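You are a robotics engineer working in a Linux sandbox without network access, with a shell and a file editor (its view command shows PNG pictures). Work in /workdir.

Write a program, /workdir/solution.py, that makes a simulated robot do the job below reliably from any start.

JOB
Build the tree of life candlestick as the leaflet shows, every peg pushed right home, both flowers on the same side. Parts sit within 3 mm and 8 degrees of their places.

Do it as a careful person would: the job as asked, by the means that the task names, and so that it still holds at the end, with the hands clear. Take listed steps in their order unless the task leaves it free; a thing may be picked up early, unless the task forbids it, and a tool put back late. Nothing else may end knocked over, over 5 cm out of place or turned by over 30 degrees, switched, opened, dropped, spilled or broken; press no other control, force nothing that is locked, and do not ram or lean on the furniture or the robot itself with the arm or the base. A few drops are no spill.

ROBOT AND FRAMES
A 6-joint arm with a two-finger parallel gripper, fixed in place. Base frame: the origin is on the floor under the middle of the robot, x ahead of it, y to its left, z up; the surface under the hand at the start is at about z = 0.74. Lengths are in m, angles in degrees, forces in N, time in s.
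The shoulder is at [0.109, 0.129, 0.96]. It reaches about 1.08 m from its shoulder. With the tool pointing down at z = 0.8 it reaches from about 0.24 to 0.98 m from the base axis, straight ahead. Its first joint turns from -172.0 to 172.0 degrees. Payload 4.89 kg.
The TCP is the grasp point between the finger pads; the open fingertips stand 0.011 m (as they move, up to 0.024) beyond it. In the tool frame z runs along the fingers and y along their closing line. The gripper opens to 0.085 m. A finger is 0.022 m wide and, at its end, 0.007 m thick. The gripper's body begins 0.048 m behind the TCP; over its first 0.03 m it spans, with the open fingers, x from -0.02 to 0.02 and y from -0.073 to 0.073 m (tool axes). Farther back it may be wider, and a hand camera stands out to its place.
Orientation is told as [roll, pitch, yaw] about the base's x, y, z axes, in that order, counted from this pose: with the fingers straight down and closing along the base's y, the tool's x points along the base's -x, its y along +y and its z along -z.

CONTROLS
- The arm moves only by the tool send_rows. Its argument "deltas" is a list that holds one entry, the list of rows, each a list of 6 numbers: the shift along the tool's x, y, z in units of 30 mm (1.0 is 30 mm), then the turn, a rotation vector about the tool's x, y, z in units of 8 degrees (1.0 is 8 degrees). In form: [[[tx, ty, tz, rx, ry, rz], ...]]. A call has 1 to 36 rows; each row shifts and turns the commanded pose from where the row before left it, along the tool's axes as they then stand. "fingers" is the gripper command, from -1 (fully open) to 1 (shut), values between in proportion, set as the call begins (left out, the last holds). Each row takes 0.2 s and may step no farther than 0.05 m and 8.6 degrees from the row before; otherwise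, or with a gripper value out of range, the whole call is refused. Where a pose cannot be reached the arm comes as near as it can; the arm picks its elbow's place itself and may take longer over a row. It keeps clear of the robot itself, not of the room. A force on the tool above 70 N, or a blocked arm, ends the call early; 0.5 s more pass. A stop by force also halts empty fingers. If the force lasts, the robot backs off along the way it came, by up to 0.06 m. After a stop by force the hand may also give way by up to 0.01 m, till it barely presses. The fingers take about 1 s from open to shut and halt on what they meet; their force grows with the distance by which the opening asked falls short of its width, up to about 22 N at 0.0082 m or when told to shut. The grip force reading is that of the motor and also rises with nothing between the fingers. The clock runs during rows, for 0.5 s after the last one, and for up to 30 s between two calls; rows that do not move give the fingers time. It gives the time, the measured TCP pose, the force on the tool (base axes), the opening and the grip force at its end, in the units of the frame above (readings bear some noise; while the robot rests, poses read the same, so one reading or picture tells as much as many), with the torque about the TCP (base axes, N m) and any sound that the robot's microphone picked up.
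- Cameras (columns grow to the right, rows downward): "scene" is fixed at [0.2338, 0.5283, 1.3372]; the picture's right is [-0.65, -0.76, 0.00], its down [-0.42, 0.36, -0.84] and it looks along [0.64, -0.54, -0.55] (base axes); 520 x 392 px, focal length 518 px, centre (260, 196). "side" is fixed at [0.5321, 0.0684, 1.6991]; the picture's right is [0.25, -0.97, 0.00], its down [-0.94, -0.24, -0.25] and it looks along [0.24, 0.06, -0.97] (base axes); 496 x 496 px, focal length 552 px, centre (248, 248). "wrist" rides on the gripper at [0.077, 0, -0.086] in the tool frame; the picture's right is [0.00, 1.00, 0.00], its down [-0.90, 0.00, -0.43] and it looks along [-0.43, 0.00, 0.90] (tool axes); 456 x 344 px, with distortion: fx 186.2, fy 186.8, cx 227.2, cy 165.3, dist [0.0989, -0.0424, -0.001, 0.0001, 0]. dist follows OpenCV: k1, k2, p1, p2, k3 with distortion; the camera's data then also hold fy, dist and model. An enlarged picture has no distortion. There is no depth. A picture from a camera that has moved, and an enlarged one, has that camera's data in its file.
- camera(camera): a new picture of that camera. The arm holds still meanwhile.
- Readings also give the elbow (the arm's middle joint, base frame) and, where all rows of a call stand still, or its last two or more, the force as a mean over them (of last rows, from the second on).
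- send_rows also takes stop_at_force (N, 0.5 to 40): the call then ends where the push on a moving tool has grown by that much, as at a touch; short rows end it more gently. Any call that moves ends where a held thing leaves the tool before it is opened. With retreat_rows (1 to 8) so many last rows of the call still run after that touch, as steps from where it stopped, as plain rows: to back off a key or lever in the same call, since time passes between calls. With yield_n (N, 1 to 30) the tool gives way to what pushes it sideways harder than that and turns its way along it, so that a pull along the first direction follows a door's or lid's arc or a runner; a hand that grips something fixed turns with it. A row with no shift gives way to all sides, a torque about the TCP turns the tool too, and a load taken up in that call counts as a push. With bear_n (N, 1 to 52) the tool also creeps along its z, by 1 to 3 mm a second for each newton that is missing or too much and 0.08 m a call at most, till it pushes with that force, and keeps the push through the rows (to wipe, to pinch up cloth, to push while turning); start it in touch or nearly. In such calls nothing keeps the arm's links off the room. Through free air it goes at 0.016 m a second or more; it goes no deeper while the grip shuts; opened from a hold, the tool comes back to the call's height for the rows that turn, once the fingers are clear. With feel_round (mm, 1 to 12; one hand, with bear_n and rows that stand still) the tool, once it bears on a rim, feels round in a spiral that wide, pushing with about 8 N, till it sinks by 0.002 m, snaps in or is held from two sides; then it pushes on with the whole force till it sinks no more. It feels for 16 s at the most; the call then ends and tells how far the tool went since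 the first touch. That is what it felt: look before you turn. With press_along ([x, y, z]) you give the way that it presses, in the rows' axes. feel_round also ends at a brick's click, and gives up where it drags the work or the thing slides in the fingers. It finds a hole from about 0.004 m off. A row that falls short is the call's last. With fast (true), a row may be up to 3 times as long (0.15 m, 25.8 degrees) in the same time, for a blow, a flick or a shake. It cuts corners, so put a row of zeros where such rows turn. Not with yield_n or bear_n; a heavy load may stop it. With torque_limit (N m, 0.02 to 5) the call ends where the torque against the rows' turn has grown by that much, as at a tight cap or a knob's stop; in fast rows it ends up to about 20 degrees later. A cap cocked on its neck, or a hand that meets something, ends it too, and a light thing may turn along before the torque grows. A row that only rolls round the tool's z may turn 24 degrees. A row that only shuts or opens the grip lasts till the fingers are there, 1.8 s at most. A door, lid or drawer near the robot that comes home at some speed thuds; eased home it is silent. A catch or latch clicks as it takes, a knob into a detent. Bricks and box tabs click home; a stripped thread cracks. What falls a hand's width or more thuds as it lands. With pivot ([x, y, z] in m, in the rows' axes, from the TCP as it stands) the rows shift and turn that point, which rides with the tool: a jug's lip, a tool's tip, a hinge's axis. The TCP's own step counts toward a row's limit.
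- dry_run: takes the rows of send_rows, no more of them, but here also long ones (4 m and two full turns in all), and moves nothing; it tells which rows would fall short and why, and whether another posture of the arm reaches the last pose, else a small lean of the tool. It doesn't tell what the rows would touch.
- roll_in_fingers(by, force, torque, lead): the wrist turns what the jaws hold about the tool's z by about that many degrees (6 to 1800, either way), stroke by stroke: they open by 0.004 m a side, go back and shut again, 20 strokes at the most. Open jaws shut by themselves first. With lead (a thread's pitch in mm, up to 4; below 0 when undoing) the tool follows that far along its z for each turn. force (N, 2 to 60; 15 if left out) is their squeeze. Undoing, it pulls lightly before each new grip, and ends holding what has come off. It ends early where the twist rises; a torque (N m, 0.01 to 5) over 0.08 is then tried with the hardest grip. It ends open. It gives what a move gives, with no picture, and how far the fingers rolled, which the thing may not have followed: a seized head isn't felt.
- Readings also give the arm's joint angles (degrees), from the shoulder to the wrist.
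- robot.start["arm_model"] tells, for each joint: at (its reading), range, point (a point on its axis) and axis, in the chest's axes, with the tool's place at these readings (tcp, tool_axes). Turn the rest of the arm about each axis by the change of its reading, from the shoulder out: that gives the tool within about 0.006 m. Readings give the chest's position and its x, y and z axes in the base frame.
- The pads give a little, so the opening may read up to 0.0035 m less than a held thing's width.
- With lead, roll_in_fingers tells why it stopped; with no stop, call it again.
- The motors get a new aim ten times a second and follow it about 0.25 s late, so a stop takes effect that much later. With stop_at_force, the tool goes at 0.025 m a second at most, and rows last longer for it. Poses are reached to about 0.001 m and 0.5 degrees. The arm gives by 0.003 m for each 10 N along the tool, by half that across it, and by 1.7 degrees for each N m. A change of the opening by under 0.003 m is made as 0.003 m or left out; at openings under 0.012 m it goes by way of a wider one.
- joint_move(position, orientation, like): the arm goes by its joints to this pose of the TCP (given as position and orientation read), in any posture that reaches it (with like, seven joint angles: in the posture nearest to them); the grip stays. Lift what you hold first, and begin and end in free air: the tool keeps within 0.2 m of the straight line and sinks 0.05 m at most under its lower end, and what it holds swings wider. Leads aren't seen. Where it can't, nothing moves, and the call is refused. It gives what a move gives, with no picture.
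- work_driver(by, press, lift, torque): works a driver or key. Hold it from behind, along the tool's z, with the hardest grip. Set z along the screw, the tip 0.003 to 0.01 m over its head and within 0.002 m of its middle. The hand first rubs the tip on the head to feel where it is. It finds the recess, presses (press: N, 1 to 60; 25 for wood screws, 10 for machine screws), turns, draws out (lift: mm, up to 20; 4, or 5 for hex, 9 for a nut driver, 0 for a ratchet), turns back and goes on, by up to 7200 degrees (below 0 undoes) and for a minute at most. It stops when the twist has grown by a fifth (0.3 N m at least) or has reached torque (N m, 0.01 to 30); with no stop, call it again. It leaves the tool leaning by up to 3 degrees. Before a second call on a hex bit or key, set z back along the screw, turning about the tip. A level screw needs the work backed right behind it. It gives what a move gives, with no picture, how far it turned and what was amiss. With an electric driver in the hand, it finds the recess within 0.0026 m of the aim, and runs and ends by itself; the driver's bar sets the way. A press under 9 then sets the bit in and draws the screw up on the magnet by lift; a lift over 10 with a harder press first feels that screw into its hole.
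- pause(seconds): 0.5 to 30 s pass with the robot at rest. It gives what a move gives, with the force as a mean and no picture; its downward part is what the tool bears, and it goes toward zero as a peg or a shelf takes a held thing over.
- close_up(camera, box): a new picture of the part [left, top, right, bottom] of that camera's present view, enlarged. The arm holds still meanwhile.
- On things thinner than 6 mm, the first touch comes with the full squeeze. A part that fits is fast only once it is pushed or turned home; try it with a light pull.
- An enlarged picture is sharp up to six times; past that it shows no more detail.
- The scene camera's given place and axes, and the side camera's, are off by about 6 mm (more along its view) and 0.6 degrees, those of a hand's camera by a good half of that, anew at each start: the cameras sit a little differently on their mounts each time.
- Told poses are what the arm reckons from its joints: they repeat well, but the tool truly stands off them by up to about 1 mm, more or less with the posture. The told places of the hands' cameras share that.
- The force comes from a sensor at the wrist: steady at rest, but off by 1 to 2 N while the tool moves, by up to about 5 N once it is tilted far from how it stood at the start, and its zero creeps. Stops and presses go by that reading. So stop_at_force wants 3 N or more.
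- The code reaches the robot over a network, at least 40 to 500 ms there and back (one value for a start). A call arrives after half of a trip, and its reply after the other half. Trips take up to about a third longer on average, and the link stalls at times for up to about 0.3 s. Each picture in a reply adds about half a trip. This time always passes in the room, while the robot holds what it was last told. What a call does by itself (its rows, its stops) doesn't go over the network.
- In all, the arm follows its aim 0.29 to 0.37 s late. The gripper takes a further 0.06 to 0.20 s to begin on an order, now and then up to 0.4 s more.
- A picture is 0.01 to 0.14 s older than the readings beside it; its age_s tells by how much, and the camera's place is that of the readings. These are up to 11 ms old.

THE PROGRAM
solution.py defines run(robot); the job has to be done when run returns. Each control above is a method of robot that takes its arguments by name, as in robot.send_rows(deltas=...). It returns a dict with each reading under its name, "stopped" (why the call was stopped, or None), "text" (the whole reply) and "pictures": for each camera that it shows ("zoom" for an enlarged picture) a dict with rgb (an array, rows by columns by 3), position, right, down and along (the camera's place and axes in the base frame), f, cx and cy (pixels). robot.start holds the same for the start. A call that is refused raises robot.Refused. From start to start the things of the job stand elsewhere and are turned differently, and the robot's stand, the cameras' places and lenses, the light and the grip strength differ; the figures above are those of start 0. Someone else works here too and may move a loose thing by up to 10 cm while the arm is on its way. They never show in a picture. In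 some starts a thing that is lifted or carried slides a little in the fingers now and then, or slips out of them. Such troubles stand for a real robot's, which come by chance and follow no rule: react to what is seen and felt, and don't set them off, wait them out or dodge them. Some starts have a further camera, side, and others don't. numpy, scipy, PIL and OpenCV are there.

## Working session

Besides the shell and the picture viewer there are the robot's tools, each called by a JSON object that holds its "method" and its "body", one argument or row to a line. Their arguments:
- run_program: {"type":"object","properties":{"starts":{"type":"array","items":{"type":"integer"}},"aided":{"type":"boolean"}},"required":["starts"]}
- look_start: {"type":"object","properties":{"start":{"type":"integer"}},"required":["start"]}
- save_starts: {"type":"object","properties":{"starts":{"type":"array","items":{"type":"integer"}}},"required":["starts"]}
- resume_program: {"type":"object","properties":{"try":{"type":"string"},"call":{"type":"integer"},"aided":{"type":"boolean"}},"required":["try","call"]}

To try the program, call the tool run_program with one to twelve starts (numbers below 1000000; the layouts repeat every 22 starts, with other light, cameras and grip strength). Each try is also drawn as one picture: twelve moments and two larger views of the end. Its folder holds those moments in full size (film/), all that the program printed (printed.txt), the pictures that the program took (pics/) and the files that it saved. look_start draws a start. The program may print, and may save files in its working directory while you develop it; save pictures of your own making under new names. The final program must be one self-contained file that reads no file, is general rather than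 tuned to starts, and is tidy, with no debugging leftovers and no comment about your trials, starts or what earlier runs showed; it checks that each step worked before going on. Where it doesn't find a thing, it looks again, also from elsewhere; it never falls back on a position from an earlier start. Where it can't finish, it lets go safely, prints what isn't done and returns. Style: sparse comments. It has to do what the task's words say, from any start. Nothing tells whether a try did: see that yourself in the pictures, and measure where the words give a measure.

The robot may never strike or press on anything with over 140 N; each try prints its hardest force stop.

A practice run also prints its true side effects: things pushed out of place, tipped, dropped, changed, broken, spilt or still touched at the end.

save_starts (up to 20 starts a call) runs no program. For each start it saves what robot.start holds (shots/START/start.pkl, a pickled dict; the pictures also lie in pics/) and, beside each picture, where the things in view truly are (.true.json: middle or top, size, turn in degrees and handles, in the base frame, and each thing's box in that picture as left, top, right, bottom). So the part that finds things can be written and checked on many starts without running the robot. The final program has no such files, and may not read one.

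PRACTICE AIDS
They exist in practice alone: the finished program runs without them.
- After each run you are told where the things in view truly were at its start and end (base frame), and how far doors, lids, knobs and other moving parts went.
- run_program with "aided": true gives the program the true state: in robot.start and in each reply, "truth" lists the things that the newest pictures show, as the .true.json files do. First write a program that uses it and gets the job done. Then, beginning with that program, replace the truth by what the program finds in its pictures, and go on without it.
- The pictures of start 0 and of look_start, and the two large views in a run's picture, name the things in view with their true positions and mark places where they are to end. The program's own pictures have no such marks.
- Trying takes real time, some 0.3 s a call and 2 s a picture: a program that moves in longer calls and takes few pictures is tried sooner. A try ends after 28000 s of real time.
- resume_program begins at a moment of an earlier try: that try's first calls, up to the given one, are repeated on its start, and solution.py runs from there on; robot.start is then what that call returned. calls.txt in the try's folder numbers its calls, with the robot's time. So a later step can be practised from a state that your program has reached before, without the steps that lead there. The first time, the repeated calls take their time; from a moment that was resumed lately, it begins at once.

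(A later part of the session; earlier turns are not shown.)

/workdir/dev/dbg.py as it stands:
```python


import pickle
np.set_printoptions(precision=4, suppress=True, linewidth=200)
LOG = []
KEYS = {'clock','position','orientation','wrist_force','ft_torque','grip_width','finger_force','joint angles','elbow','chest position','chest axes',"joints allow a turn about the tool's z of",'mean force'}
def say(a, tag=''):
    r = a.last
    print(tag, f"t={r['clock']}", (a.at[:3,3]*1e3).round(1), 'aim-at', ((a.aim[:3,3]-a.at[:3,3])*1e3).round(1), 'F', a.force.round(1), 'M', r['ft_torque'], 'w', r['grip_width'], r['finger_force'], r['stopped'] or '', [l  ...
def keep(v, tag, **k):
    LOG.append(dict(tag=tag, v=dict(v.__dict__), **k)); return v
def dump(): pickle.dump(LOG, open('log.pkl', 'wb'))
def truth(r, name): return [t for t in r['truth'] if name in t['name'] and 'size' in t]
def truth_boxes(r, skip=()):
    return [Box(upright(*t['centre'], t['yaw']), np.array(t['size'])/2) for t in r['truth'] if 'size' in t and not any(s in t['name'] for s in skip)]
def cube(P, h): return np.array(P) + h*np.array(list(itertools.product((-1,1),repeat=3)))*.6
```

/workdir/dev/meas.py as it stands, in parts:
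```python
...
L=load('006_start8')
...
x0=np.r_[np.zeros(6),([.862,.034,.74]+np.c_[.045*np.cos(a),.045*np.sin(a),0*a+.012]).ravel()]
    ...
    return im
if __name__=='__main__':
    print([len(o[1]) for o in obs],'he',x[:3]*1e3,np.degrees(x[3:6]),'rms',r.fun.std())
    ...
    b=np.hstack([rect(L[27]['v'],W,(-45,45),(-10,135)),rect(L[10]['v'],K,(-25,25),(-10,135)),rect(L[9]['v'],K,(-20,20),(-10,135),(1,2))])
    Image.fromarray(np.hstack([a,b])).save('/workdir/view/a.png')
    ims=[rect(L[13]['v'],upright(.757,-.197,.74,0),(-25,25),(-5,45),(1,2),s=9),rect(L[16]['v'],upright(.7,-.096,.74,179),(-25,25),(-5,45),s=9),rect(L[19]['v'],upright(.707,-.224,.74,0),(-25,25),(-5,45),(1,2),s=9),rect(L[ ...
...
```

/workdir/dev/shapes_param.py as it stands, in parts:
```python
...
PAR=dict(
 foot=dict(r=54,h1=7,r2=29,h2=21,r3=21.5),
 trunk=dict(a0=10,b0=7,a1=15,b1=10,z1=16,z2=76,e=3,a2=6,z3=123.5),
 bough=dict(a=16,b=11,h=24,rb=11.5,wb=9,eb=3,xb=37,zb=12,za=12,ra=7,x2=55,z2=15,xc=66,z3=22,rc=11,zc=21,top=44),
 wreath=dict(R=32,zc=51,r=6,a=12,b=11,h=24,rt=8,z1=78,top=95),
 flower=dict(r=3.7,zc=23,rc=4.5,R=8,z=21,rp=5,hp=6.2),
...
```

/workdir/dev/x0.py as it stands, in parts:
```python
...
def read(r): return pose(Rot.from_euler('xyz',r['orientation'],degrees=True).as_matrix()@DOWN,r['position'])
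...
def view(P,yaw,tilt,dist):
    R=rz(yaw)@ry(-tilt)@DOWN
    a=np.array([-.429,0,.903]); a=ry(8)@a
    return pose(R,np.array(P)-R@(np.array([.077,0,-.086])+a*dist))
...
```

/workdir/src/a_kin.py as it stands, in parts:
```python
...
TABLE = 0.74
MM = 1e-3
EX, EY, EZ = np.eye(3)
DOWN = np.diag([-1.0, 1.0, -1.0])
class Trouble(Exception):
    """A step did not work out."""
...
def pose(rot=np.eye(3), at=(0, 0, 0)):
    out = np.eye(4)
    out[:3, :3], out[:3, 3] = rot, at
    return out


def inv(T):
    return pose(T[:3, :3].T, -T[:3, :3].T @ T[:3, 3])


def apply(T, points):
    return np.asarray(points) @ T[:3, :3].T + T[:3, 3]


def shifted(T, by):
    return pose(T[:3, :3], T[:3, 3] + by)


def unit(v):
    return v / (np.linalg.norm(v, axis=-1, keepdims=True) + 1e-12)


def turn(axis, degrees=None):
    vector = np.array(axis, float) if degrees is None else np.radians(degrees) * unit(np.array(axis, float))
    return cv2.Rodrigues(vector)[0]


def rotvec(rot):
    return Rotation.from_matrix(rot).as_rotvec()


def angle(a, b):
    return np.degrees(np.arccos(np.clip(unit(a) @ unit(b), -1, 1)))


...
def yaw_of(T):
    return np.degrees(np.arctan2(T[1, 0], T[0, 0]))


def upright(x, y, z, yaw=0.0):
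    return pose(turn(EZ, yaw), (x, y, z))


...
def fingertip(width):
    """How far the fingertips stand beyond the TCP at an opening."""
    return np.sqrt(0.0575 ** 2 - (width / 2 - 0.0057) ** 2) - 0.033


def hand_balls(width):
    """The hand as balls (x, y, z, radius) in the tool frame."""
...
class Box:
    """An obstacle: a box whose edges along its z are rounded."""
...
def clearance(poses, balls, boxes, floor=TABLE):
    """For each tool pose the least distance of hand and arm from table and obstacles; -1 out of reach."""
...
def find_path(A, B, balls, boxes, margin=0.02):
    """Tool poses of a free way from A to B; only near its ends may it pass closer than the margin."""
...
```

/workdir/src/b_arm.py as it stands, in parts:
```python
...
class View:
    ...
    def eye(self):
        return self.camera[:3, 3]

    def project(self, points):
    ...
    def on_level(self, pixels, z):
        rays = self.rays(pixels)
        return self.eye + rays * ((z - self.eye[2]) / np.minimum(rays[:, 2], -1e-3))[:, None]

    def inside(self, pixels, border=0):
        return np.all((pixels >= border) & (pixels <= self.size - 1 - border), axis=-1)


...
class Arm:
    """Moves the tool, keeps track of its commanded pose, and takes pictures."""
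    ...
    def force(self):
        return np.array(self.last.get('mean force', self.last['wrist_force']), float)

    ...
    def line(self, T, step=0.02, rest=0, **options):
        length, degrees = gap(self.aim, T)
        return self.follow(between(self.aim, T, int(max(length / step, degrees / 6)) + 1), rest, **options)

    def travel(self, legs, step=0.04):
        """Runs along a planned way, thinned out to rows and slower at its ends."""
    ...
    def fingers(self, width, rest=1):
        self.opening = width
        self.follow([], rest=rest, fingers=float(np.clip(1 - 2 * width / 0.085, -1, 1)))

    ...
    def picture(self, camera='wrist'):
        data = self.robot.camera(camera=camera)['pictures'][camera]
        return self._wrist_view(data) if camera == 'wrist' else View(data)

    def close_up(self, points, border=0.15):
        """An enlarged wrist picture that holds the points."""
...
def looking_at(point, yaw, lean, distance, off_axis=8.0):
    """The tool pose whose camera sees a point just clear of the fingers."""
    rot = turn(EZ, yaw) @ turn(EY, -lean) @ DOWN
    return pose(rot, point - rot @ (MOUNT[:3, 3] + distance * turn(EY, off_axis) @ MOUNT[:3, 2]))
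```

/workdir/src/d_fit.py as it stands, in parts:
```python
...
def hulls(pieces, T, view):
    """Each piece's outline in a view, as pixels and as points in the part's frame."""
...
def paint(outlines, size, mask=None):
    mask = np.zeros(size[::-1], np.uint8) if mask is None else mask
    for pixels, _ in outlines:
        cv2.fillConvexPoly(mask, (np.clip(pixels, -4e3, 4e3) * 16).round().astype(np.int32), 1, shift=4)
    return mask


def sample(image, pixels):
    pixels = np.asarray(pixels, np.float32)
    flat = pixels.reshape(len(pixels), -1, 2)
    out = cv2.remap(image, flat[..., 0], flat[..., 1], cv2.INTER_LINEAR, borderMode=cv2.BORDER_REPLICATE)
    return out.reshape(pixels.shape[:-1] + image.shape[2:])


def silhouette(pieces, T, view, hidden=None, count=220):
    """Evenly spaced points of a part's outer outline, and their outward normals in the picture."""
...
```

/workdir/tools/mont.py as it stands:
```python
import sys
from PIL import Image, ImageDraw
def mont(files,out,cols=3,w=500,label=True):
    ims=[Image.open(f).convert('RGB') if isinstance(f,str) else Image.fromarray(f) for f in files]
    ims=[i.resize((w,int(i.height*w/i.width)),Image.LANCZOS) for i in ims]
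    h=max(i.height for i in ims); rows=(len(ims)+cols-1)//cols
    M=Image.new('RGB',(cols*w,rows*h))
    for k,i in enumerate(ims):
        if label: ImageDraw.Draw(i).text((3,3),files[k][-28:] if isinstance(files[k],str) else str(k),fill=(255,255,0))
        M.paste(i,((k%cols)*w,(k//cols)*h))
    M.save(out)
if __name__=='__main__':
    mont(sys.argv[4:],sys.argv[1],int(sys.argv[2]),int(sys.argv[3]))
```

```bash
cd /workdir; cat > dev/colour0.py <<'E'
TINTS = dict(
    foot=[(-0.9, 1.0, 0.45)], trunk=[(0.42, -0.12, 0.16)], bough=[(-0.85, -0.15, 0.35)], wreath=[(0.08, -1.2, 0.35)],
    socket=[(1.15, 0.2, 0.3)], flower=[(0.75, 0.75, 0.28)], bird=[(-0.2, 0.33, 0.1)], candle=[(-0.16, 0.13, 0.07)])
def tint(view):
    if not hasattr(view,'_t'):
        im=cv2.GaussianBlur(view.rgb.astype(np.float32),(0,0),0.8)
        lg=np.log(im+6); view._lg=lg; view._im=im
        view._t=lg[...,[0,2]]-lg[...,1:2]-np.float32([0.29,-0.49])
    return view._t
def likeness(view,kind):
    t=tint(view); return np.max([np.clip(2.2-np.linalg.norm(t-np.float32([a,b]),axis=2)/s,0,1) for a,b,s in TINTS[kind]],0).astype(np.float32)
E
cat > dev/fitshape.py <<'E'
exec(open('/workdir/dev/meas.py').read().split("if __name__")[0])
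exec(open('/workdir/src/c_shape.py').read()+open('/workdir/src/d_fit.py').read()+open('/workdir/dev/shapes_param.py').read()+open('/workdir/dev/colour0.py').read())
def edges(view,like,pixels,normals,reach):
    step=max(.7,reach/10); K=int(np.ceil(reach/step))+3
    t=np.arange(-K,K+1)*step
    at=pixels[:,None]+t[None,:,None]*normals[:,None]
    p=sample(like,at); c=sample(view._im,at); lg=np.log(c+6)
    def win(x,a): return (x[:,a:a+2*K-5]+x[:,a+1:a+2*K-4])/2
    pin,pout=win(p,0),win(p,5); d=win(lg,1)-win(lg,4)
    contrast=np.linalg.norm(d-.6*d.mean(2,keepdims=True),axis=2)
    score=pin*(1-pout)+.6*pin*np.tanh(contrast/.25)
    k=np.argmax(score-.2*(t[3:-3]/reach)**2,1); n=np.arange(len(k))
    w=c[n[:,None],k[:,None]+np.arange(7)]
    a,b=w[:,0],w[:,-1]; s=np.clip(np.einsum('nkc,nc->nk',w-b[:,None],a-b)/(((a-b)**2).sum(1)[:,None]+1e-6),0,1)
    return t[k+3]+(s.sum(1)-3.5)*step, score[n,k]
POSE=dict(foot=(.8612,.0348,.74,-4),trunk=(.787,-.132,.74,59),bough=(.614,.088,.762,40),wreath=(.683,.071,.762,40),flower=(.757,-.197,.74,145),socket=(.707,-.224,.74,0),candle=(.983,-.07,.749,0),bird=(.7,-.096,.74,-1))
out=[]
for kind in PAR:
    fn=globals()[kind+'_shape']; keys=list(PAR[kind]); x0=np.r_[np.zeros(4),[PAR[kind][k] for k in keys]]; x=x0.copy()
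    V=[l['v'] for l in L if l['tag']==kind]
    if kind=='flower': V+=[L[12]['v'],L[11]['v'],L[9]['v'],L[20]['v']]
    def build(x): return [q*MM for q in fn(dict(zip(keys,x[4:])))], upright(*(np.array(POSE[kind][:3])+x[:3]*MM),POSE[kind][3]+x[3])
    if kind=='flower':
        best=None
        for y in range(0,60,10):
            x[3]=y;S,T=build(x); sc=sum(((likeness(v,kind)-.5)*paint(hulls(S,T,v),v.size)).sum() for v in V)
            if best is None or sc>best[0]: best=(sc,y)
        x[3]=x0[3]=best[1]
    for it,reach in enumerate([3,2,1.5,1,1,.8,.8]):
        S,T=build(x); J=[];r=[];W=[];dr=[]
        for v in V:
            P,N=silhouette(S,T,v); px=v.project(apply(T,P)); mmpx=np.linalg.norm(T[:3,3]-v.eye)/v.f[0]*1e3
            if len(P)==0: continue
            if kind=='candle': ok=P[:,2]>.012;P,N,px=P[ok],N[ok],px[ok]
            o,sc=edges(v,likeness(v,kind),px,N,reach/mmpx); dr.append((v,px,N,o,sc))
            def sd(x):
                S,T=build(x); H=[h.astype(np.float32) for h,_ in hulls(S,T,v)]
                return np.array([[cv2.pointPolygonTest(h,(float(a),float(b)),True) if lo[0]<a<hi[0] and lo[1]<b<hi[1] else -9 for a,b in px] for h in H for lo,hi in [(h.min(0)-5,h.max(0)+5)]]).max(0)
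            s0=sd(x); J.append(np.array([(sd(x+.2*e)-s0)/.2*mmpx for e in np.eye(len(x))]).T); r.append(o*mmpx); W.append((sc>.4)*1.)
        J,r,W=np.vstack(J),np.concatenate(r),np.concatenate(W); W=W/(1+(r/(.3*reach))**2)
        pr=np.r_[.01,.01,30,.01,np.full(len(keys),1.)]
        x+=np.linalg.solve(J.T@(J*W[:,None])+np.diag(pr),J.T@(W*r)-pr*(x-x0))
    print(kind,x[:4].round(2),{k:round(float(q),1) for k,q in zip(keys,x[4:])},'rms',np.sqrt((W*r*r).sum()/W.sum()).round(3),(W>0).mean().round(2))
    for v,px,N,o,sc in dr[:3]:
        lo,hi=px.min(0)-10,px.max(0)+10;c=(lo+hi)/2;z=440/(hi-lo).max()
        A=np.array([[z,0,228-c[0]*z],[0,z,228-c[1]*z]]);im=cv2.warpAffine(v.rgb,A,(456,456),flags=cv2.INTER_CUBIC)
        for q,n,oo,s in zip(px,N,o,sc):
            cv2.circle(im,tuple((A[:,:2]@q+A[:,2]).round().astype(int).tolist()),1,(0,255,255) if s>.4 else (255,0,255),-1)
        out.append(im)
mont(out,'/workdir/view/a.png',6,330,False)
E
time python3 dev/fitshape.py
```

```text
foot [-0.02  0.06 -0.22  0.49] {'r': 54.0, 'h1': 6.8, 'r2': 29.0, 'h2': 21.0, 'r3': 20.6} rms 0.16 0.99
trunk [-0.39  0.86 -0.12 -0.71] {'a0': 9.8, 'b0': 7.1, 'a1': 15.0, 'b1': 9.9, 'z1': 16.2, 'z2': 75.8, 'e': 3.8, 'a2': 5.8, 'z3': 122.1} rms 0.19 1.0
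bough [-0.99 -0.02 -0.01  0.43] {'a': 15.9, 'b': 11.1, 'h': 24.1, 'rb': 11.4, 'wb': 8.6, 'eb': 4.4, 'xb': 36.2, 'zb': 12.9, 'za': 11.3, 'ra': 7.0, 'x2': 55.3, 'z2': 14.7, 'xc': 65.8, 'z3': 22.5, 'rc': 10.8, 'zc': 23.2, 'top': 43.2} rms 0.215 0.95
wreath [-0.51 -0.13 -0.15  0.5 ] {'R': 32.1, 'zc': 51.4, 'r': 6.0, 'a': 11.9, 'b': 10.6, 'h': 23.9, 'rt': 8.3, 'z1': 77.9, 'top': 93.2} rms 0.193 0.98
flower [-0.06  0.82 -0.14  0.  ] {'r': 3.7, 'zc': 23.0, 'rc': 4.5, 'R': 8.1, 'z': 20.6, 'rp': 4.8, 'hp': 5.5} rms 0.159 1.0
socket [-0.67  0.78 -0.15 -1.44] {'r': 4.9, 'r1': 7.6, 'z1': 8.5, 'R': 12.9, 'z2': 14.0, 'top': 25.6} rms 0.169 0.99
candle [-0.29  0.4  -0.04  1.51] {'r': 6.5, 'z1': 54.3, 'r2': 1.6, 'z2': 60.5} rms 0.098 0.55
bird [ 0.66  0.29 -0.06  0.  ] {'r': 4.1, 'rc': 6.9, 'z1': 8.1, 'xb': 0.2, 'zb': 19.1, 'a': 13.8, 'b': 7.3, 'c': 8.8, 'xh': -10.2, 'zh': 29.9, 'rh': 5.1, 'rn': 5.9, 'x1': 9.1, 'zt1': 22.2, 'r1': 5.3, 'x2': 18.5, 'zt2': 28.9, 'r2': 3.1} rms 0.214 0.6
real	0m16.243s
user	0m16.004s
sys	0m0.419s
```

View /workdir/view/a.png

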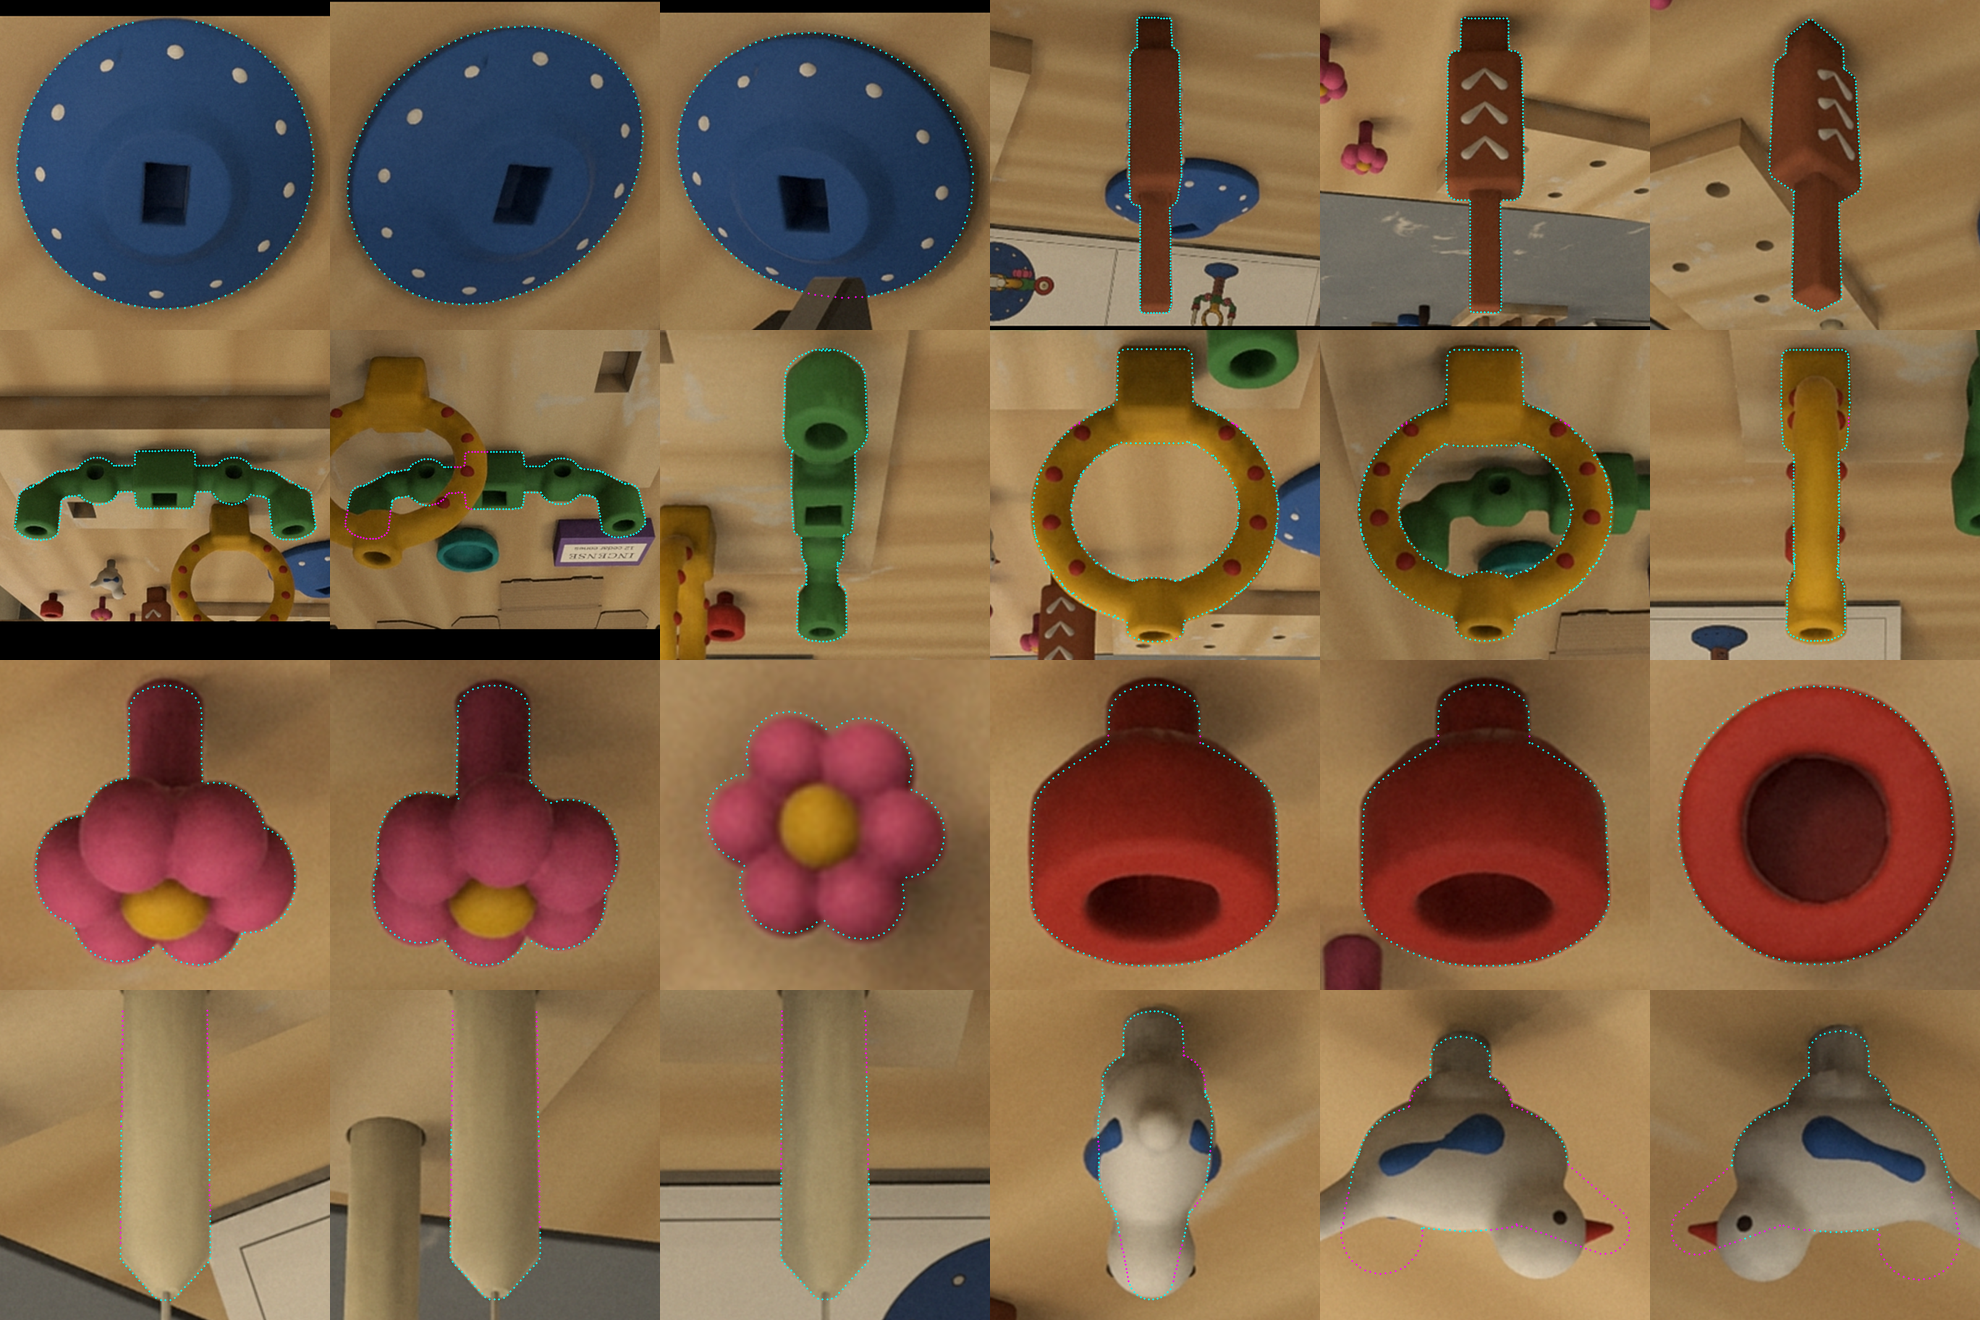

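```bash
cd /workdir; sed -i 's/bird=(.7,-.096,.74,-1)/bird=(.7,-.096,.74,179)/' dev/fitshape.py; python3 dev/fitshape.py | tail -1
cat > dev/holes.py <<'E'
exec(open('/workdir/dev/meas.py').read().split("if __name__")[0])
B=upright(.613,.088,.762,40.43)
for i,y in ((22,-8.6),(23,8.6),(26,-8.6),(28,8.6),(27,-8.6)):
    v=L[i]['v']
    for x in (-36,36):
        u=np.arange(-70,71)/10;G=np.zeros((141,141,3));G[...,0]=x+u[None];G[...,2]=12+u[:,None];G[...,1]=y
        px=v.project(apply(B,G*MM)).astype(np.float32)
        if not v.inside(px).all(): continue
        g=cv2.remap(v.rgb[...,1].astype(np.float32),px[...,0],px[...,1],1); m=(g<(g.min()+np.percentile(g,60))/2)&(np.hypot(u[None],u[:,None])<5.8)
        print(i,x,G[m].mean(0).round(2),np.sqrt(m.sum()/np.pi)/10)
E
python3 dev/holes.py
```

```text
bird [ 0.67  0.29 -0.09 -0.57] {'r': 4.0, 'rc': 7.0, 'z1': 8.1, 'xb': -0.2, 'zb': 19.1, 'a': 13.7, 'b': 7.3, 'c': 8.8, 'xh': -10.0, 'zh': 29.8, 'rh': 5.9, 'rn': 5.5, 'x1': 9.2, 'zt1': 21.7, 'r1': 3.8, 'x2': 18.9, 'zt2': 28.5, 'r2': 2.5} rms 0.176 0.93
22 -36 [nan nan nan] 0.0
22 36 [nan nan nan] 0.0
23 -36 [-30.9   8.6   9.6] 0.37846987830302403
23 36 [nan nan nan] 0.0
26 -36 [nan nan nan] 0.0
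26 36 [37.15 -8.6  17.49] 0.30901936161855165
28 -36 [-31.47   8.6    8.97] 0.6555290583552474
28 36 [35.79  8.6   6.32] 0.29316150714175193
27 36 [38.28 -8.6   6.95] 0.3656366395715726/workdir/dev/holes.py:10: RuntimeWarning: Mean of empty slice.
  print(i,x,G[m].mean(0).round(2),np.sqrt(m.sum()/np.pi)/10)
numpy/_core/_methods.py:136: RuntimeWarning: invalid value encountered in divide
  ret = um.true_divide(
```

```bash
cd /workdir; sed -i 's/G\[...,1\]=y/G[...,1]=-y/' dev/holes.py; python3 dev/holes.py 2>/dev/null
cat > src/c_shape.py <<'E'


# ---------------------------------------------------------------- the parts
# A shape is a list of convex pieces, each the hull of balls (x, y, z, radius), written in mm.
# A part's origin is the middle of its underside; z runs up its peg, x along its wide side.

def ring(radius, z, x=0.0, n=32):
    a = np.arange(n) * 2 * np.pi / n
    return np.c_[x + radius * np.cos(a), radius * np.sin(a), z + 0 * a, 0 * a]


def lathe(profile, x=0.0):
    return np.vstack([ring(r, z, x) for r, z in profile])


def post(radius, low, high, edge):
    return lathe([(radius - edge, low), (radius - 0.3 * edge, low + 0.3 * edge), (radius, low + edge),
                  (radius, high - edge), (radius - 0.3 * edge, high - 0.3 * edge), (radius - edge, high)])


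def brick(a, b, low, high, edge=0.0):
    corners = itertools.product((edge - a, a - edge), (edge - b, b - edge), (low + edge, high - edge))
    return np.array([(*c, edge) for c in corners])


def egg(centre, radii):
    rim = np.array([(np.cos(a) * np.cos(b), np.sin(a) * np.cos(b), np.sin(b))
                    for a in np.arange(12) * np.pi / 6 for b in np.arange(-2, 3) * np.pi / 4])
    rim = np.unique((rim * (np.array(radii) - min(radii))).round(3), axis=0)
    return np.c_[rim + centre, np.full(len(rim), min(radii))]


def rod(*balls):
    return np.array(balls, float)


def bough_half(s):
    return [post(11.4, -8.6, 8.6, 4.4)[:, [0, 2, 1, 3]] + [s * 36.1, 0, 12.9, 0],
            rod((s * 12, 0, 11.3, 7), (s * 36, 0, 11.3, 7)), rod((s * 36, 0, 11.3, 7), (s * 55.3, 0, 14.7, 7)),
            rod((s * 55.3, 0, 14.7, 7), (s * 65.8, 0, 22.5, 7)),
            lathe([(5.8, 19.2), (10.8, 23.2), (10.8, 41.7), (9.3, 43.2)], s * 65.9)]


class Kind:
    """What is known of a sort of part: its shape, its bulk as boxes (x, a, b, low, high, rounding), its colours."""

    def __init__(self, name, pieces, bulk, tints, fold):
        self.name, self.tints, self.fold = name, tints, fold
        self.pieces = [p * MM for p in pieces]
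        self.bulk = np.array(bulk, float) * MM
        self.height = self.bulk[:, 4].max()
        self.middle = EZ * self.height / 2
        self.corners = np.vstack([brick(a, b, low, high)[:, :3] + x * EX for x, a, b, low, high, _ in self.bulk])
        self.radius = np.linalg.norm(self.corners - self.middle, axis=1).max()

    def boxes(self, T):
        return [Box(T @ pose(at=(x, 0, (low + high) / 2)), (a, b, (high - low) / 2), rounding)
                for x, a, b, low, high, rounding in self.bulk]

    def balls(self, T):
        out = []
        for x, a, b, low, high, _ in self.bulk:
            r = min(a, b, (high - low) / 2)
            spans = [np.linspace(u + r, v - r, int((v - u - 2 * r) / r + 1.9))
                     for u, v in ((x - a, x + a), (-b, b), (low, high))]
            out += [(*apply(T, c), r) for c in itertools.product(*spans)]
        return np.array(out)


HOOP = ring(32.1, 0, n=24)[:, [0, 2, 1, 3]] + [0, 0, 51.4, 6]
FOOT = Kind('foot', [lathe([(53, 0), (54, 1), (54, 6.8), (52.5, 8.3), (29, 21)]), lathe([(29, 21), (20.6, 30)])],
            [(0, 54, 54, 0, 14, 54), (0, 42, 42, 0, 21, 42), (0, 29, 29, 0, 30, 29)], [(-0.9, 1.0, 0.45)], 2)
TRUNK = Kind('trunk', [brick(9.9, 7, 0, 20, 1), brick(15, 9.9, 16.1, 75.9, 3.8), brick(5.85, 5.85, 70, 122.2, 1.2)],
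             [(0, 10, 7, 0, 16, 0), (0, 15, 10, 16, 76, 0), (0, 6, 6, 76, 123, 0)], [(0.42, -0.12, 0.16)], 2)
BOUGH = Kind('bough', [brick(15.9, 11.1, 0, 24.1, 2.5)] + bough_half(1) + bough_half(-1),
             [(0, 16, 11, 0, 24, 0), (0, 62, 9, 1, 24, 0), (66, 11, 11, 14, 44, 11), (-66, 11, 11, 14, 44, 11)],
             [(-0.85, -0.15, 0.35)], 2)
WREATH = Kind('wreath', [brick(11.9, 10.6, 0, 23.9, 2.5), post(8.3, 77.9, 93.2, 1.5)]
              + [HOOP[[k - 1, k]] for k in range(24)],
              [(0, 12, 11, 0, 24, 0), (0, 38, 7, 32, 71, 0), (0, 31, 7, 18, 84, 0), (0, 9, 9, 78, 94, 9)],
              [(0.08, -1.2, 0.35)], 2)
FLOWER = Kind('flower', [post(3.7, 0, 20, 0.8), rod((0, 0, 23, 4.5))]
              + [egg(c[:3], (4.8, 4.8, 5.5)) for c in ring(8.1, 20.6, n=6)],
              [(0, 4, 4, 0, 15, 4), (0, 13, 13, 15, 28, 13)], [(0.75, 0.75, 0.28)], 6)
SOCKET = Kind('socket', [post(4.9, 0, 12, 0.8), lathe([(7.6, 8.5), (12.9, 14), (12.9, 24.4), (11.7, 25.6)])],
              [(0, 5, 5, 0, 9, 5), (0, 13, 13, 9, 26, 13)], [(1.15, 0.2, 0.3)], 0)
CANDLE = Kind('candle', [lathe([(6.5, 0), (6.5, 54.3), (1.6, 60.5)])],
              [(0, 6.5, 6.5, 0, 62, 6.5)], [(-0.16, 0.13, 0.07)], 0)
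BIRD = Kind('bird', [post(4, 0, 10, 0.8), post(7, 8.1, 14.1, 1.2), egg((-0.2, 0, 19.1), (13.7, 7.3, 8.8)),
                     rod((-10, 0, 29.8, 5.9)), rod((-8, 0, 21.1, 5.5), (-10, 0, 27.8, 4.5)),
                     rod((9.2, 0, 21.7, 3.8), (18.9, 0, 28.5, 2.5))],
            [(0, 4, 4, 0, 8, 4), (0, 14, 8, 8, 28, 4), (1, 21, 6, 22, 36, 0)], [(-0.2, 0.33, 0.1)], 1)
E
cat > src/d_fit.py <<'E'


# ---------------------------------------------------------------- colours

class Colours:
    """A picture's colours as tints (log red and log blue over green), counted from the wood's."""

    def __init__(self, rgb):
        self.smooth = cv2.GaussianBlur(rgb.astype(np.float32), (0, 0), 0.8)
        logs = np.log(self.smooth + 6)
        self.tint = logs[..., [0, 2]] - logs[..., 1:2] - np.float32([0.29, -0.49])
        self.known = {}

    def like(self, kind):
        if kind.name not in self.known:
            self.known[kind.name] = np.max([np.clip(2.2 - np.linalg.norm(self.tint - np.float32([a, b]), axis=2) / s, 0, 1)
                                            for a, b, s in kind.tints], 0).astype(np.float32)
        return self.known[kind.name]


def colours(view):
    if not hasattr(view, 'colours'):
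        view.colours = Colours(view.rgb)
    return view.colours


# ---------------------------------------------------------------- fitting shapes to pictures

CIRCLE = ring(1.004, 0, n=24)[:, :2]


def hulls(pieces, T, view):
    """Each piece's outline in a view, as pixels and as points in the part's frame."""
    eye = apply(inv(T), view.eye)
    out = []
    for piece in pieces:
        points = piece[:, :3]
        if piece[0, 3] > 0:
            ray = unit(points - eye)
            u = unit(ray @ [[0, -0.8, 0.5], [0.8, 0, -0.33], [-0.5, 0.33, 0]])
            axes = np.stack([u, np.cross(ray, u)], 1) * piece[:, 3, None, None]
            points = (points[:, None] + CIRCLE @ axes).reshape(-1, 3)
        pixels = view.project(apply(T, points))
        corners = cv2.convexHull(pixels.astype(np.float32), returnPoints=False)[:, 0]
        out.append((pixels[corners], points[corners]))
    return out


def paint(outlines, size):
    mask = np.zeros(size[::-1], np.uint8)
    for pixels, _ in outlines:
        cv2.fillConvexPoly(mask, (np.clip(pixels, -4e3, 4e3) * 16).round().astype(np.int32), 1, shift=4)
    return mask


def sample(image, pixels):
    flat = np.asarray(pixels, np.float32).reshape(len(pixels), -1, 2)
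    out = cv2.remap(image, flat[..., 0], flat[..., 1], cv2.INTER_LINEAR, borderMode=cv2.BORDER_REPLICATE)
    return out.reshape(pixels.shape[:-1] + image.shape[2:])


def behind_hand(points, view):
    """Which points the hand hides from its camera."""
    if view.tool is None:
        return np.zeros(len(points), bool)
    tip, half = fingertip(view.width), view.width / 2
    blocks = np.array([[(-0.012, half - 0.0005, tip - 0.04), (0.012, half + 0.013, tip + 0.001)],
                       [(-0.016, half, tip - 0.06), (0.016, half + 0.034, tip - 0.035)],
                       [(-0.021, half * 0.6, -0.09), (0.021, 0.075, tip - 0.048)],
                       [(-0.02, -0.001, -0.12), (0.02, 0.04, -0.06)]])
    blocks = np.concatenate([blocks, blocks * [1, -1, 1]])
    eye = apply(inv(view.tool), view.eye)
    cuts = (blocks[None] - eye) / (apply(inv(view.tool), points) - eye + 1e-9)[:, None, None]
    enter, leave = cuts.min(2).max(2), cuts.max(2).min(2)
    return ((enter < leave) & (enter < 1) & (leave > 0)).any(1)


def silhouette(pieces, T, view, count=200):
    """Evenly spaced points of a part's visible outer outline, and their outward normals in the picture."""
    outlines = hulls(pieces, T, view)
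    mask = paint(outlines, view.size)
    spacing = max(1.5, np.sqrt(mask.sum()) * 6 / count)
    points, normals = [], []
    for pixels, corners in outlines:
        sides = np.roll(pixels, -1, 0) - pixels
        run = np.r_[0, np.cumsum(np.linalg.norm(sides, axis=1))]
        at = np.arange(spacing / 2, run[-1], max(spacing, run[-1] / 600))
        k = np.searchsorted(run, at) - 1
        share = ((at - run[k]) / (run[k + 1] - run[k]))[:, None]
        points.append(corners[k] * (1 - share) + np.roll(corners, -1, 0)[k] * share)
        normals.append(unit(sides[k, ::-1] * [1, -1]))
    points, normals = apply(T, np.vstack(points)), np.vstack(normals)
    if not len(points):
        return points, normals
    pixels = view.project(points)
    good = view.inside(pixels, 4) & ~behind_hand(points, view)
    good &= (sample(mask, pixels + 1.7 * normals) == 0) & (sample(mask, pixels + 3.5 * normals) == 0)
    return points[good], normals[good]


def edges(view, kind, pixels, normals, reach):
    """For each outline point, how far along its normal the part's edge lies, and how plain that edge is."""
    step = max(0.7, reach / 12)
    half = int(np.ceil(reach / step)) + 3
    t = np.arange(-half, half + 1) * step
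    at = pixels[:, None] + t[:, None] * normals[:, None]
    like, rgb = sample(colours(view).like(kind), at), sample(colours(view).smooth, at)

    def window(values, first):
        return (values[:, first:first + 2 * half - 5] + values[:, first + 1:first + 2 * half - 4]) / 2

    jump = window(np.log(rgb + 6), 1) - window(np.log(rgb + 6), 4)
    contrast = np.linalg.norm(jump - 0.6 * jump.mean(2, keepdims=True), axis=2)
    plain = window(like, 0) * (1 - window(like, 5) + 0.6 * np.tanh(contrast / 0.25))
    best, rows = np.argmax(plain - 0.2 * (t[3:-3] / reach) ** 2, 1), np.arange(len(pixels))
    across = rgb[rows[:, None], best[:, None] + np.arange(7)]
    span = across[:, 0] - across[:, -1]
    share = np.einsum('nkc,nc->nk', across - across[:, -1:], span) / ((span ** 2).sum(1)[:, None] + 1e-6)
    return t[best + 3] + (np.clip(share, 0, 1).sum(1) - 3.5) * step, plain[rows, best]


def spread(shift, tilt, frame=np.eye(3)):
    """Stiffness of a belief, from its spreads along (mm) and about (degrees) a frame's axes."""
    out = np.zeros((6, 6))
    out[:3, :3] = frame @ np.diag(1 / (np.ones(3) * shift * MM) ** 2) @ frame.T
    out[3:, 3:] = frame @ np.diag(1 / np.radians(np.ones(3) * tilt) ** 2) @ frame.T
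    return out


def fit(members, start, views, stiffness, reaches=(4, 2.5, 1.5, 1, 0.8, 0.8), belief=None):
    """Moves a rigid group of (kind, place) onto its outlines; gives its pose and the share of outline that is met."""
    T, belief = start.copy(), start if belief is None else belief
    pivot = np.mean([apply(place, kind.middle) for kind, place in members], 0)
    met = 0.0
    for reach in reaches:
        centre = apply(T, pivot)
        slopes, misses, weights, hits = [], [], [], []
        for view, (kind, place) in itertools.product(views, members):
            points, normals = silhouette(kind.pieces, T @ place, view)
            if len(points) < 8:
                continue
            pixels = view.project(points)
            slope = np.stack([((view.project(points + 1e-4 * e) - pixels) * normals).sum(1) for e in np.eye(3)], 1) / 1e-4
            scale = np.median(np.linalg.norm(slope, axis=1))
            offsets, plain = edges(view, kind, pixels, normals, max(reach * MM * scale, 1.5))
            noise = np.hypot(0.22 * MM, 0.35 / scale)
            slopes.append(np.c_[slope, np.cross(points - centre, slope)] / scale / noise)
            misses.append(offsets / scale / noise)
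            weights.append(np.clip((plain - 0.2) / 0.4, 0, 1) * min(1, 30 / len(points)))
            hits.append((plain > 0.3) & (np.abs(offsets) < 0.55 * MM * scale + 0.5))
        if not slopes:
            return T, 0.0
        slopes, misses, weights = np.vstack(slopes), np.concatenate(misses), np.concatenate(weights)
        met = np.concatenate(hits).mean()
        drift = np.r_[centre - apply(belief, pivot), rotvec(T[:3, :3] @ belief[:3, :3].T)]
        move = np.zeros(6)
        for soft in (2.5, 1.5, 1.2):
            w = weights / (1 + ((misses - slopes @ move) / (soft * reach)) ** 2) ** 2
            move = np.linalg.solve(slopes.T @ (slopes * w[:, None]) + stiffness, slopes.T @ (w * misses) - stiffness @ drift)
        T = pose(turn(move[3:]), centre + move[:3]) @ pose(at=-centre) @ T
    return T, met


def alone(kind):
    return [(kind, np.eye(4))]


# ---------------------------------------------------------------- the foot's dots

DOTS = ring(44.4, 12.8, n=12)[:, :3] * MM


def white_dots(view):
    """The pixels of the light dots that lie within blue."""
    shade = colours(view)
    blue = cv2.morphologyEx((shade.like(FOOT) > 0.5).astype(np.uint8), cv2.MORPH_CLOSE, np.ones((3, 3)))
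    count, labels, stats, _ = cv2.connectedComponentsWithStats(1 - blue)
    found = []
    for k in range(1, count):
        if 8 < stats[k, 4] < 1500:
            spot = cv2.dilate((labels == k).astype(np.uint8), np.ones((5, 5))) > 0
            red = shade.smooth[..., 0][spot]
            low, high = np.percentile(red, [10, 80])
            if high > 2 * low + 10:
                weight = np.clip((red - low) / (high - low), 0, 1)
                found.append(np.argwhere(spot)[:, ::-1].T @ weight / weight.sum())
    return np.array(found).reshape(-1, 2)


def match_dots(view, foot, within):
    """Pixels of the dots that are seen near their places, with the numbers of those dots."""
    pixels = white_dots(view)
    if not len(pixels):
        return pixels, np.zeros(0, int)
    places = apply(foot, DOTS)
    apart = np.linalg.norm(view.on_level(pixels, places[0, 2])[:, None] - places, axis=2)
    numbers = apart.argmin(1)
    facing = unit(apply(foot, DOTS * [1, 1, 0])[numbers] - foot[:3, 3]) * 0.48 + 0.88 * EZ
    good = (apart.min(1) < within) & ((unit(view.eye - places[numbers]) * facing).sum(1) > 0.35)
    return pixels[good], numbers[good]


def foot_in(view, near):
    """The pose of the bare foot: its outline gives the place, dots and hole the yaw."""
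    T, met = fit(alone(FOOT), near, [view], spread((30, 30, 0.1), 0.02), (15, 10, 6, 3, 1.5, 1))
    around = view.on_level(white_dots(view), TABLE + DOTS[0, 2]) - T[:3, 3]
    around = around[np.abs(np.hypot(around[:, 0], around[:, 1]) - DOTS[0, 0]) < 2.5 * MM]
    if met < 0.6 or len(around) < 6:
        return None
    phase = np.degrees(np.angle(np.exp(12j * np.arctan2(around[:, 1], around[:, 0])).sum())) / 12
    grid = np.array(list(itertools.product(np.linspace(-12, 12, 25), np.linspace(-12, 12, 25), [30]))) * MM
    hole = (np.abs(grid[:, 0]) < 0.0104) & (np.abs(grid[:, 1]) < 0.0074)
    options = [upright(T[0, 3], T[1, 3], TABLE, phase + 30 * k) for k in range(6)]
    blue = colours(view).smooth[..., 2]
    return min(options, key=lambda F: np.corrcoef(sample(blue, view.project(apply(F, grid))), hole)[0, 1])


def mount_from_dots(sights, foot):
    """The camera's true seat on the hand and the foot's pose, from (view, pixels, numbers)."""
    def unpack(x):
        return pose(turn(x[3:6] * 0.01), x[:3] * MM), upright(*(foot[:3, 3] + x[6:9] * MM), yaw_of(foot) + x[9])

    def misses(x):
        error, F = unpack(x)
        out = []
        for view, pixels, numbers in sights:
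            view.camera = view.told @ error
            out.append((view.project(apply(F, DOTS[numbers])) - pixels).ravel() / view.f[0] * 0.25 / MM)
        return np.r_[np.concatenate(out) / 0.4, x[:3] / 5, x[3:6], x[8] / 0.4]

    result = least_squares(misses, np.zeros(10), loss='soft_l1')
    return (*unpack(result.x), np.sqrt(np.mean(misses(result.x)[:-7] ** 2)) * 0.4)
E
cat >> dev/dbg.py <<'E'
def draw(v, items, name=None):
    im = cv2.resize(v.rgb, None, fx=2, fy=2, interpolation=cv2.INTER_CUBIC)
    for kind, T in items:
        P, N = silhouette(kind.pieces, T, v)
        for q in (v.project(P) if len(P) else []): cv2.circle(im, tuple(((q*2+.5)*16).round().astype(int).tolist()), 12, (0,255,255), -1, cv2.LINE_AA, 4)
    if name: cv2.imwrite(name, im[..., ::-1])
    return im
def show(T): return f"{(T[:3,3]*1e3).round(1)} z{np.degrees(T[:2,2]).round(1)} yaw {yaw_of(T):.1f}"
E
cat > dev/x1.py <<'E'
class X:
    def __init__(s,robot,truth0):
        s.a=Arm(robot); s.robot=robot; s.n=0
        s.fixed=[Box(upright(1.03,.16,.873,-49),[.21,.08,.135])] if truth0 is None else truth0
    def to(s,T,boxes,extra=None):
        b=hand_balls(s.a.opening)
        if extra is not None: b=np.vstack([b,extra])
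        legs=find_path(s.a.aim,T,b,boxes+s.fixed)
        if legs is None: raise Trouble(f'no path {clearance([s.a.aim,T],b,boxes+s.fixed)}')
        if not s.a.travel(legs): say(s.a,'TRAVEL')
    def snap(s,v,items,tag):
        s.n+=1; draw(v,items,f'd{s.n:02d}_{tag}.png')
    def calibrate(s,F,boxes):
        a=s.a; foot=upright(F[0],F[1],TABLE); sights=[]; first=None
        for yaw,tilt,off in [(0,0,[0,0,0]),(0,0,[0,-.13,0]),(-90,20,[0,0,0]),(-150,0,[-.05,0,0]),(90,0,[-.02,0,0]),(20,30,[0,0,0])]:
            s.to(looking_at(np.array(F)+off,yaw,tilt,.25),boxes); v=a.close_up(apply(foot,FOOT.corners),0)
            f=foot_in(v,foot)
            if first is None: first=foot=f
            f=upright(*f[:3,3],yaw_of(f)+30*round((yaw_of(first)-yaw_of(f))/30))
            sights.append((v,*match_dots(v,f,.003)))
        a.mount_error,foot,rms=mount_from_dots(sights,foot)
        print('cal',a.mount_error[:3,3]*1e3,np.degrees(rotvec(a.mount_error[:3,:3])),show(foot),rms,[len(x[1]) for x in sights])
        return foot
    def see(s,kind,T,stiff,tag,views=None,reaches=(4,2.5,1.5,1,.8,.8)):
        v=s.a.close_up(apply(T,kind.corners),.1)
        T2,met=fit(alone(kind),T,[v]+(views or []),stiff,reaches); s.snap(v,[(kind,T2)],tag)
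        print(tag,show(T2),'met %.2f'%met,'moved',((T2[:3,3]-T[:3,3])*1e3).round(1)); return T2,v
def grasp(point,width,depth,lean=0,yaw=0):
    rot=turn(EZ,yaw)@turn(EY,-lean)@DOWN
    return pose(rot,np.array(point)*MM-rot[:,2]*(fingertip(width)-depth*MM))
STAND=spread((10,10,.4),(.2,.2,10))
E
cat > build.sh <<'E'
#!/bin/bash
cd /workdir; cat src/a_kin.py src/b_arm.py src/c_shape.py src/d_fit.py dev/dbg.py dev/x1.py "$@" > solution.py
E
chmod +x build.sh; cat > dev/e1.py <<'E'
def run(robot):
    st=robot.start; x=X(robot,None); a=x.a
    B=truth_boxes(st)
    foot=x.calibrate(truth(st,'foot')[0]['centre'],B)
    t=truth(st,'trunk')[0]; T=upright(*t['centre'][:2],TABLE,t['yaw'])
    G=grasp((0,0,62),.02,12)
    a.fingers(.04)
    x.to(shifted(T@G,.09*EZ),B); T,v=x.see(TRUNK,T,STAND,'trunk')
    a.line(shifted(T@G,.02*EZ),rest=1); T,v=x.see(TRUNK,T,STAND,'trunk')
    a.line(a.aim@inv(v.tool)@T@G,rest=1); T,v=x.see(TRUNK,T,STAND,'trunk'); print('rel',show(inv(v.tool@inv(G))@T))
    a.fingers(0,rest=2); say(a,'grip'); T,v=x.see(TRUNK,T,spread(3,3),'gripped'); H=inv(v.tool)@T; print('rel',show(G@H))
    a.line(shifted(a.aim,.06*EZ),rest=3); say(a,'lift');T,v=x.see(TRUNK,a.at@H,spread(1,2),'held'); H=inv(v.tool)@T; print('rel',show(G@H))
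    goal=foot@pose(at=(0,0,.014))
    x.to(shifted(goal@inv(H),.022*EZ),truth_boxes(st,['trunk','foot']),TRUNK.balls(H))
    for k in range(2):
        v=a.close_up(apply(foot,FOOT.corners),0)
        foot,met=fit(alone(FOOT),foot,[v],STAND); print('foot',show(foot),met); px,nr=match_dots(v,foot,.003); print(len(px),(v.on_level(px,foot[2,3]+DOTS[0,2])-apply(foot,DOTS[nr])).mean(0)*1e3)
        T,met=fit(alone(TRUNK),v.tool@H,[v],spread(.7,1)); H=inv(v.tool)@T; print('rel',show(G@H),met,'in foot',show(inv(foot)@T)); x.snap(v,[(FOOT,foot),(TRUNK,T)],'over')
        a.line(shifted(foot@pose(at=(0,0,.033)),0)@inv(T)@a.aim,rest=3); say(a,'over')
    for k in range(12):
        a.line(shifted(a.aim,-.002*EZ),rest=2); say(a,'down')
        if a.force[2]>25: break
    T,v=x.see(TRUNK,a.at@H,spread(3,2),'in'); print('in foot',show(inv(foot)@T))
    a.line(shifted(a.at,.001*EZ),rest=3); say(a,'up')
    for k in range(3): a.line(shifted(a.aim,.001*EZ),rest=3); say(a,'up')
    for k in range(3): a.line(shifted(a.aim,-.001*EZ),rest=3); say(a,'down')
    a.fingers(.04,rest=2); a.line(shifted(a.aim,.09*EZ)); T,v=x.see(TRUNK,T,spread(3,2),'done'); print('in foot',show(inv(foot)@T))
E
./build.sh dev/e1.py
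```

```text
22 -36 [-36.42   8.6   13.67] 3.741985020443688
22 36 [35.57  8.6  13.24] 3.848087304787918
23 -36 [-36.17  -8.6   13.48] 3.796035899137441
23 36 [35.54 -8.6  13.77] 3.402956605566152
26 -36 [-36.01   8.6   13.21] 4.0930000378515645
26 36 [36.09  8.6  12.98] 3.901076217974603
28 -36 [-36.19  -8.6   12.74] 4.034251415142246
28 36 [35.41 -8.6  13.22] 3.475151375381081
```

{"method": "run_program", "body": {
  "starts": [8],
  "aided": true
}}

```text
start 8: the program crashed; ended at 4 s after 2 calls; force stops 0; side effects: none; picture: runs/008_start8/film.png
truly, at the start (base frame, m): candlestick foot middle [0.862, 0.034, 0.755], turned -4.0 degrees; clay trunk middle [0.787, -0.132, 0.802], turned 59.0 degrees; clay bough middle [0.614, 0.088, 0.784], turned 40.0 degrees; clay wreath middle [0.683, 0.071, 0.809], turned 40.0 degrees; clay bird middle [0.7, -0.096, 0.758], turned 179.0 degrees; candle socket middle [0.776, 0.149, 0.753], turned -10.0 degrees; candle middle [0.983, -0.07, 0.78], turned -52.0 degrees; clay flower middle [0.757, -0.197, 0.754], turned 145.0 degrees; candle socket middle [0.707, -0.224, 0.753], turned 66.0 degrees; candle middle [1.015, -0.111, 0.78], turned -52.0 degrees; clay flower middle [0.828, -0.232, 0.754], turned -112.0 degrees; pegged painting block middle [0.633, 0.065, 0.756], turned -50.0 degrees; incense packet middle [0.477, 0.117, 0.749], turned 41.0 degrees; clay ash dish middle [0.552, 0.191, 0.748], turned -45.0 degrees; brown mailer right inner wall middle [0.427, 0.216, 0.741], turned to 0.0 degrees (shut 90.0, open 0.0); brown mailer right wall top middle [0.403, 0.241, 0.741], turned to 0.0 degrees (shut 90.0, open 0.0)
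truly, at the end (base frame, m): candlestick foot middle [0.862, 0.034, 0.755], turned -4.0 degrees; clay trunk middle [0.787, -0.132, 0.802], turned 59.0 degrees; clay bough middle [0.614, 0.088, 0.784], turned 40.0 degrees; clay wreath middle [0.683, 0.071, 0.809], turned 40.0 degrees; clay bird middle [0.7, -0.096, 0.758], turned 179.0 degrees; candle socket middle [0.776, 0.149, 0.753], turned -10.0 degrees; candle middle [0.983, -0.07, 0.78], turned -52.0 degrees; clay flower middle [0.757, -0.197, 0.754], turned 145.0 degrees; candle socket middle [0.707, -0.224, 0.753], turned 66.0 degrees; candle middle [1.015, -0.111, 0.78], turned -52.0 degrees; clay flower middle [0.828, -0.232, 0.754], turned -112.0 degrees; candlestick leaflet middle [1.03, 0.16, 0.873], turned -49.0 degrees; drilled painting block middle [0.942, -0.135, 0.749], turned -52.0 degrees; pegged painting block middle [0.633, 0.065, 0.756], turned -50.0 degrees; clay ash dish middle [0.552, 0.191, 0.748], turned -45.0 degrees; incense packet middle [0.477, 0.117, 0.749], turned 41.0 degrees
truly, parts that move: brown mailer right inner wall turns from 90 (shut) to 0 (open) degrees: 0 at the start, 0 to 0 on the way, 0 at the end; brown mailer right wall top turns from 90 (shut) to 0 (open) degrees: 0 at the start, 0 to 0 on the way, 0 at the end
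Traceback (most recent call last):
  File "solution.py", line 763, in run
    foot=x.calibrate(truth(st,'foot')[0]['centre'],B)
  File "solution.py", line 747, in calibrate
    f=upright(*f[:3,3],yaw_of(f)+30*round((yaw_of(first)-yaw_of(f))/30))
               ~^^^^^^
TypeError: 'NoneType' object is not subscriptable
```

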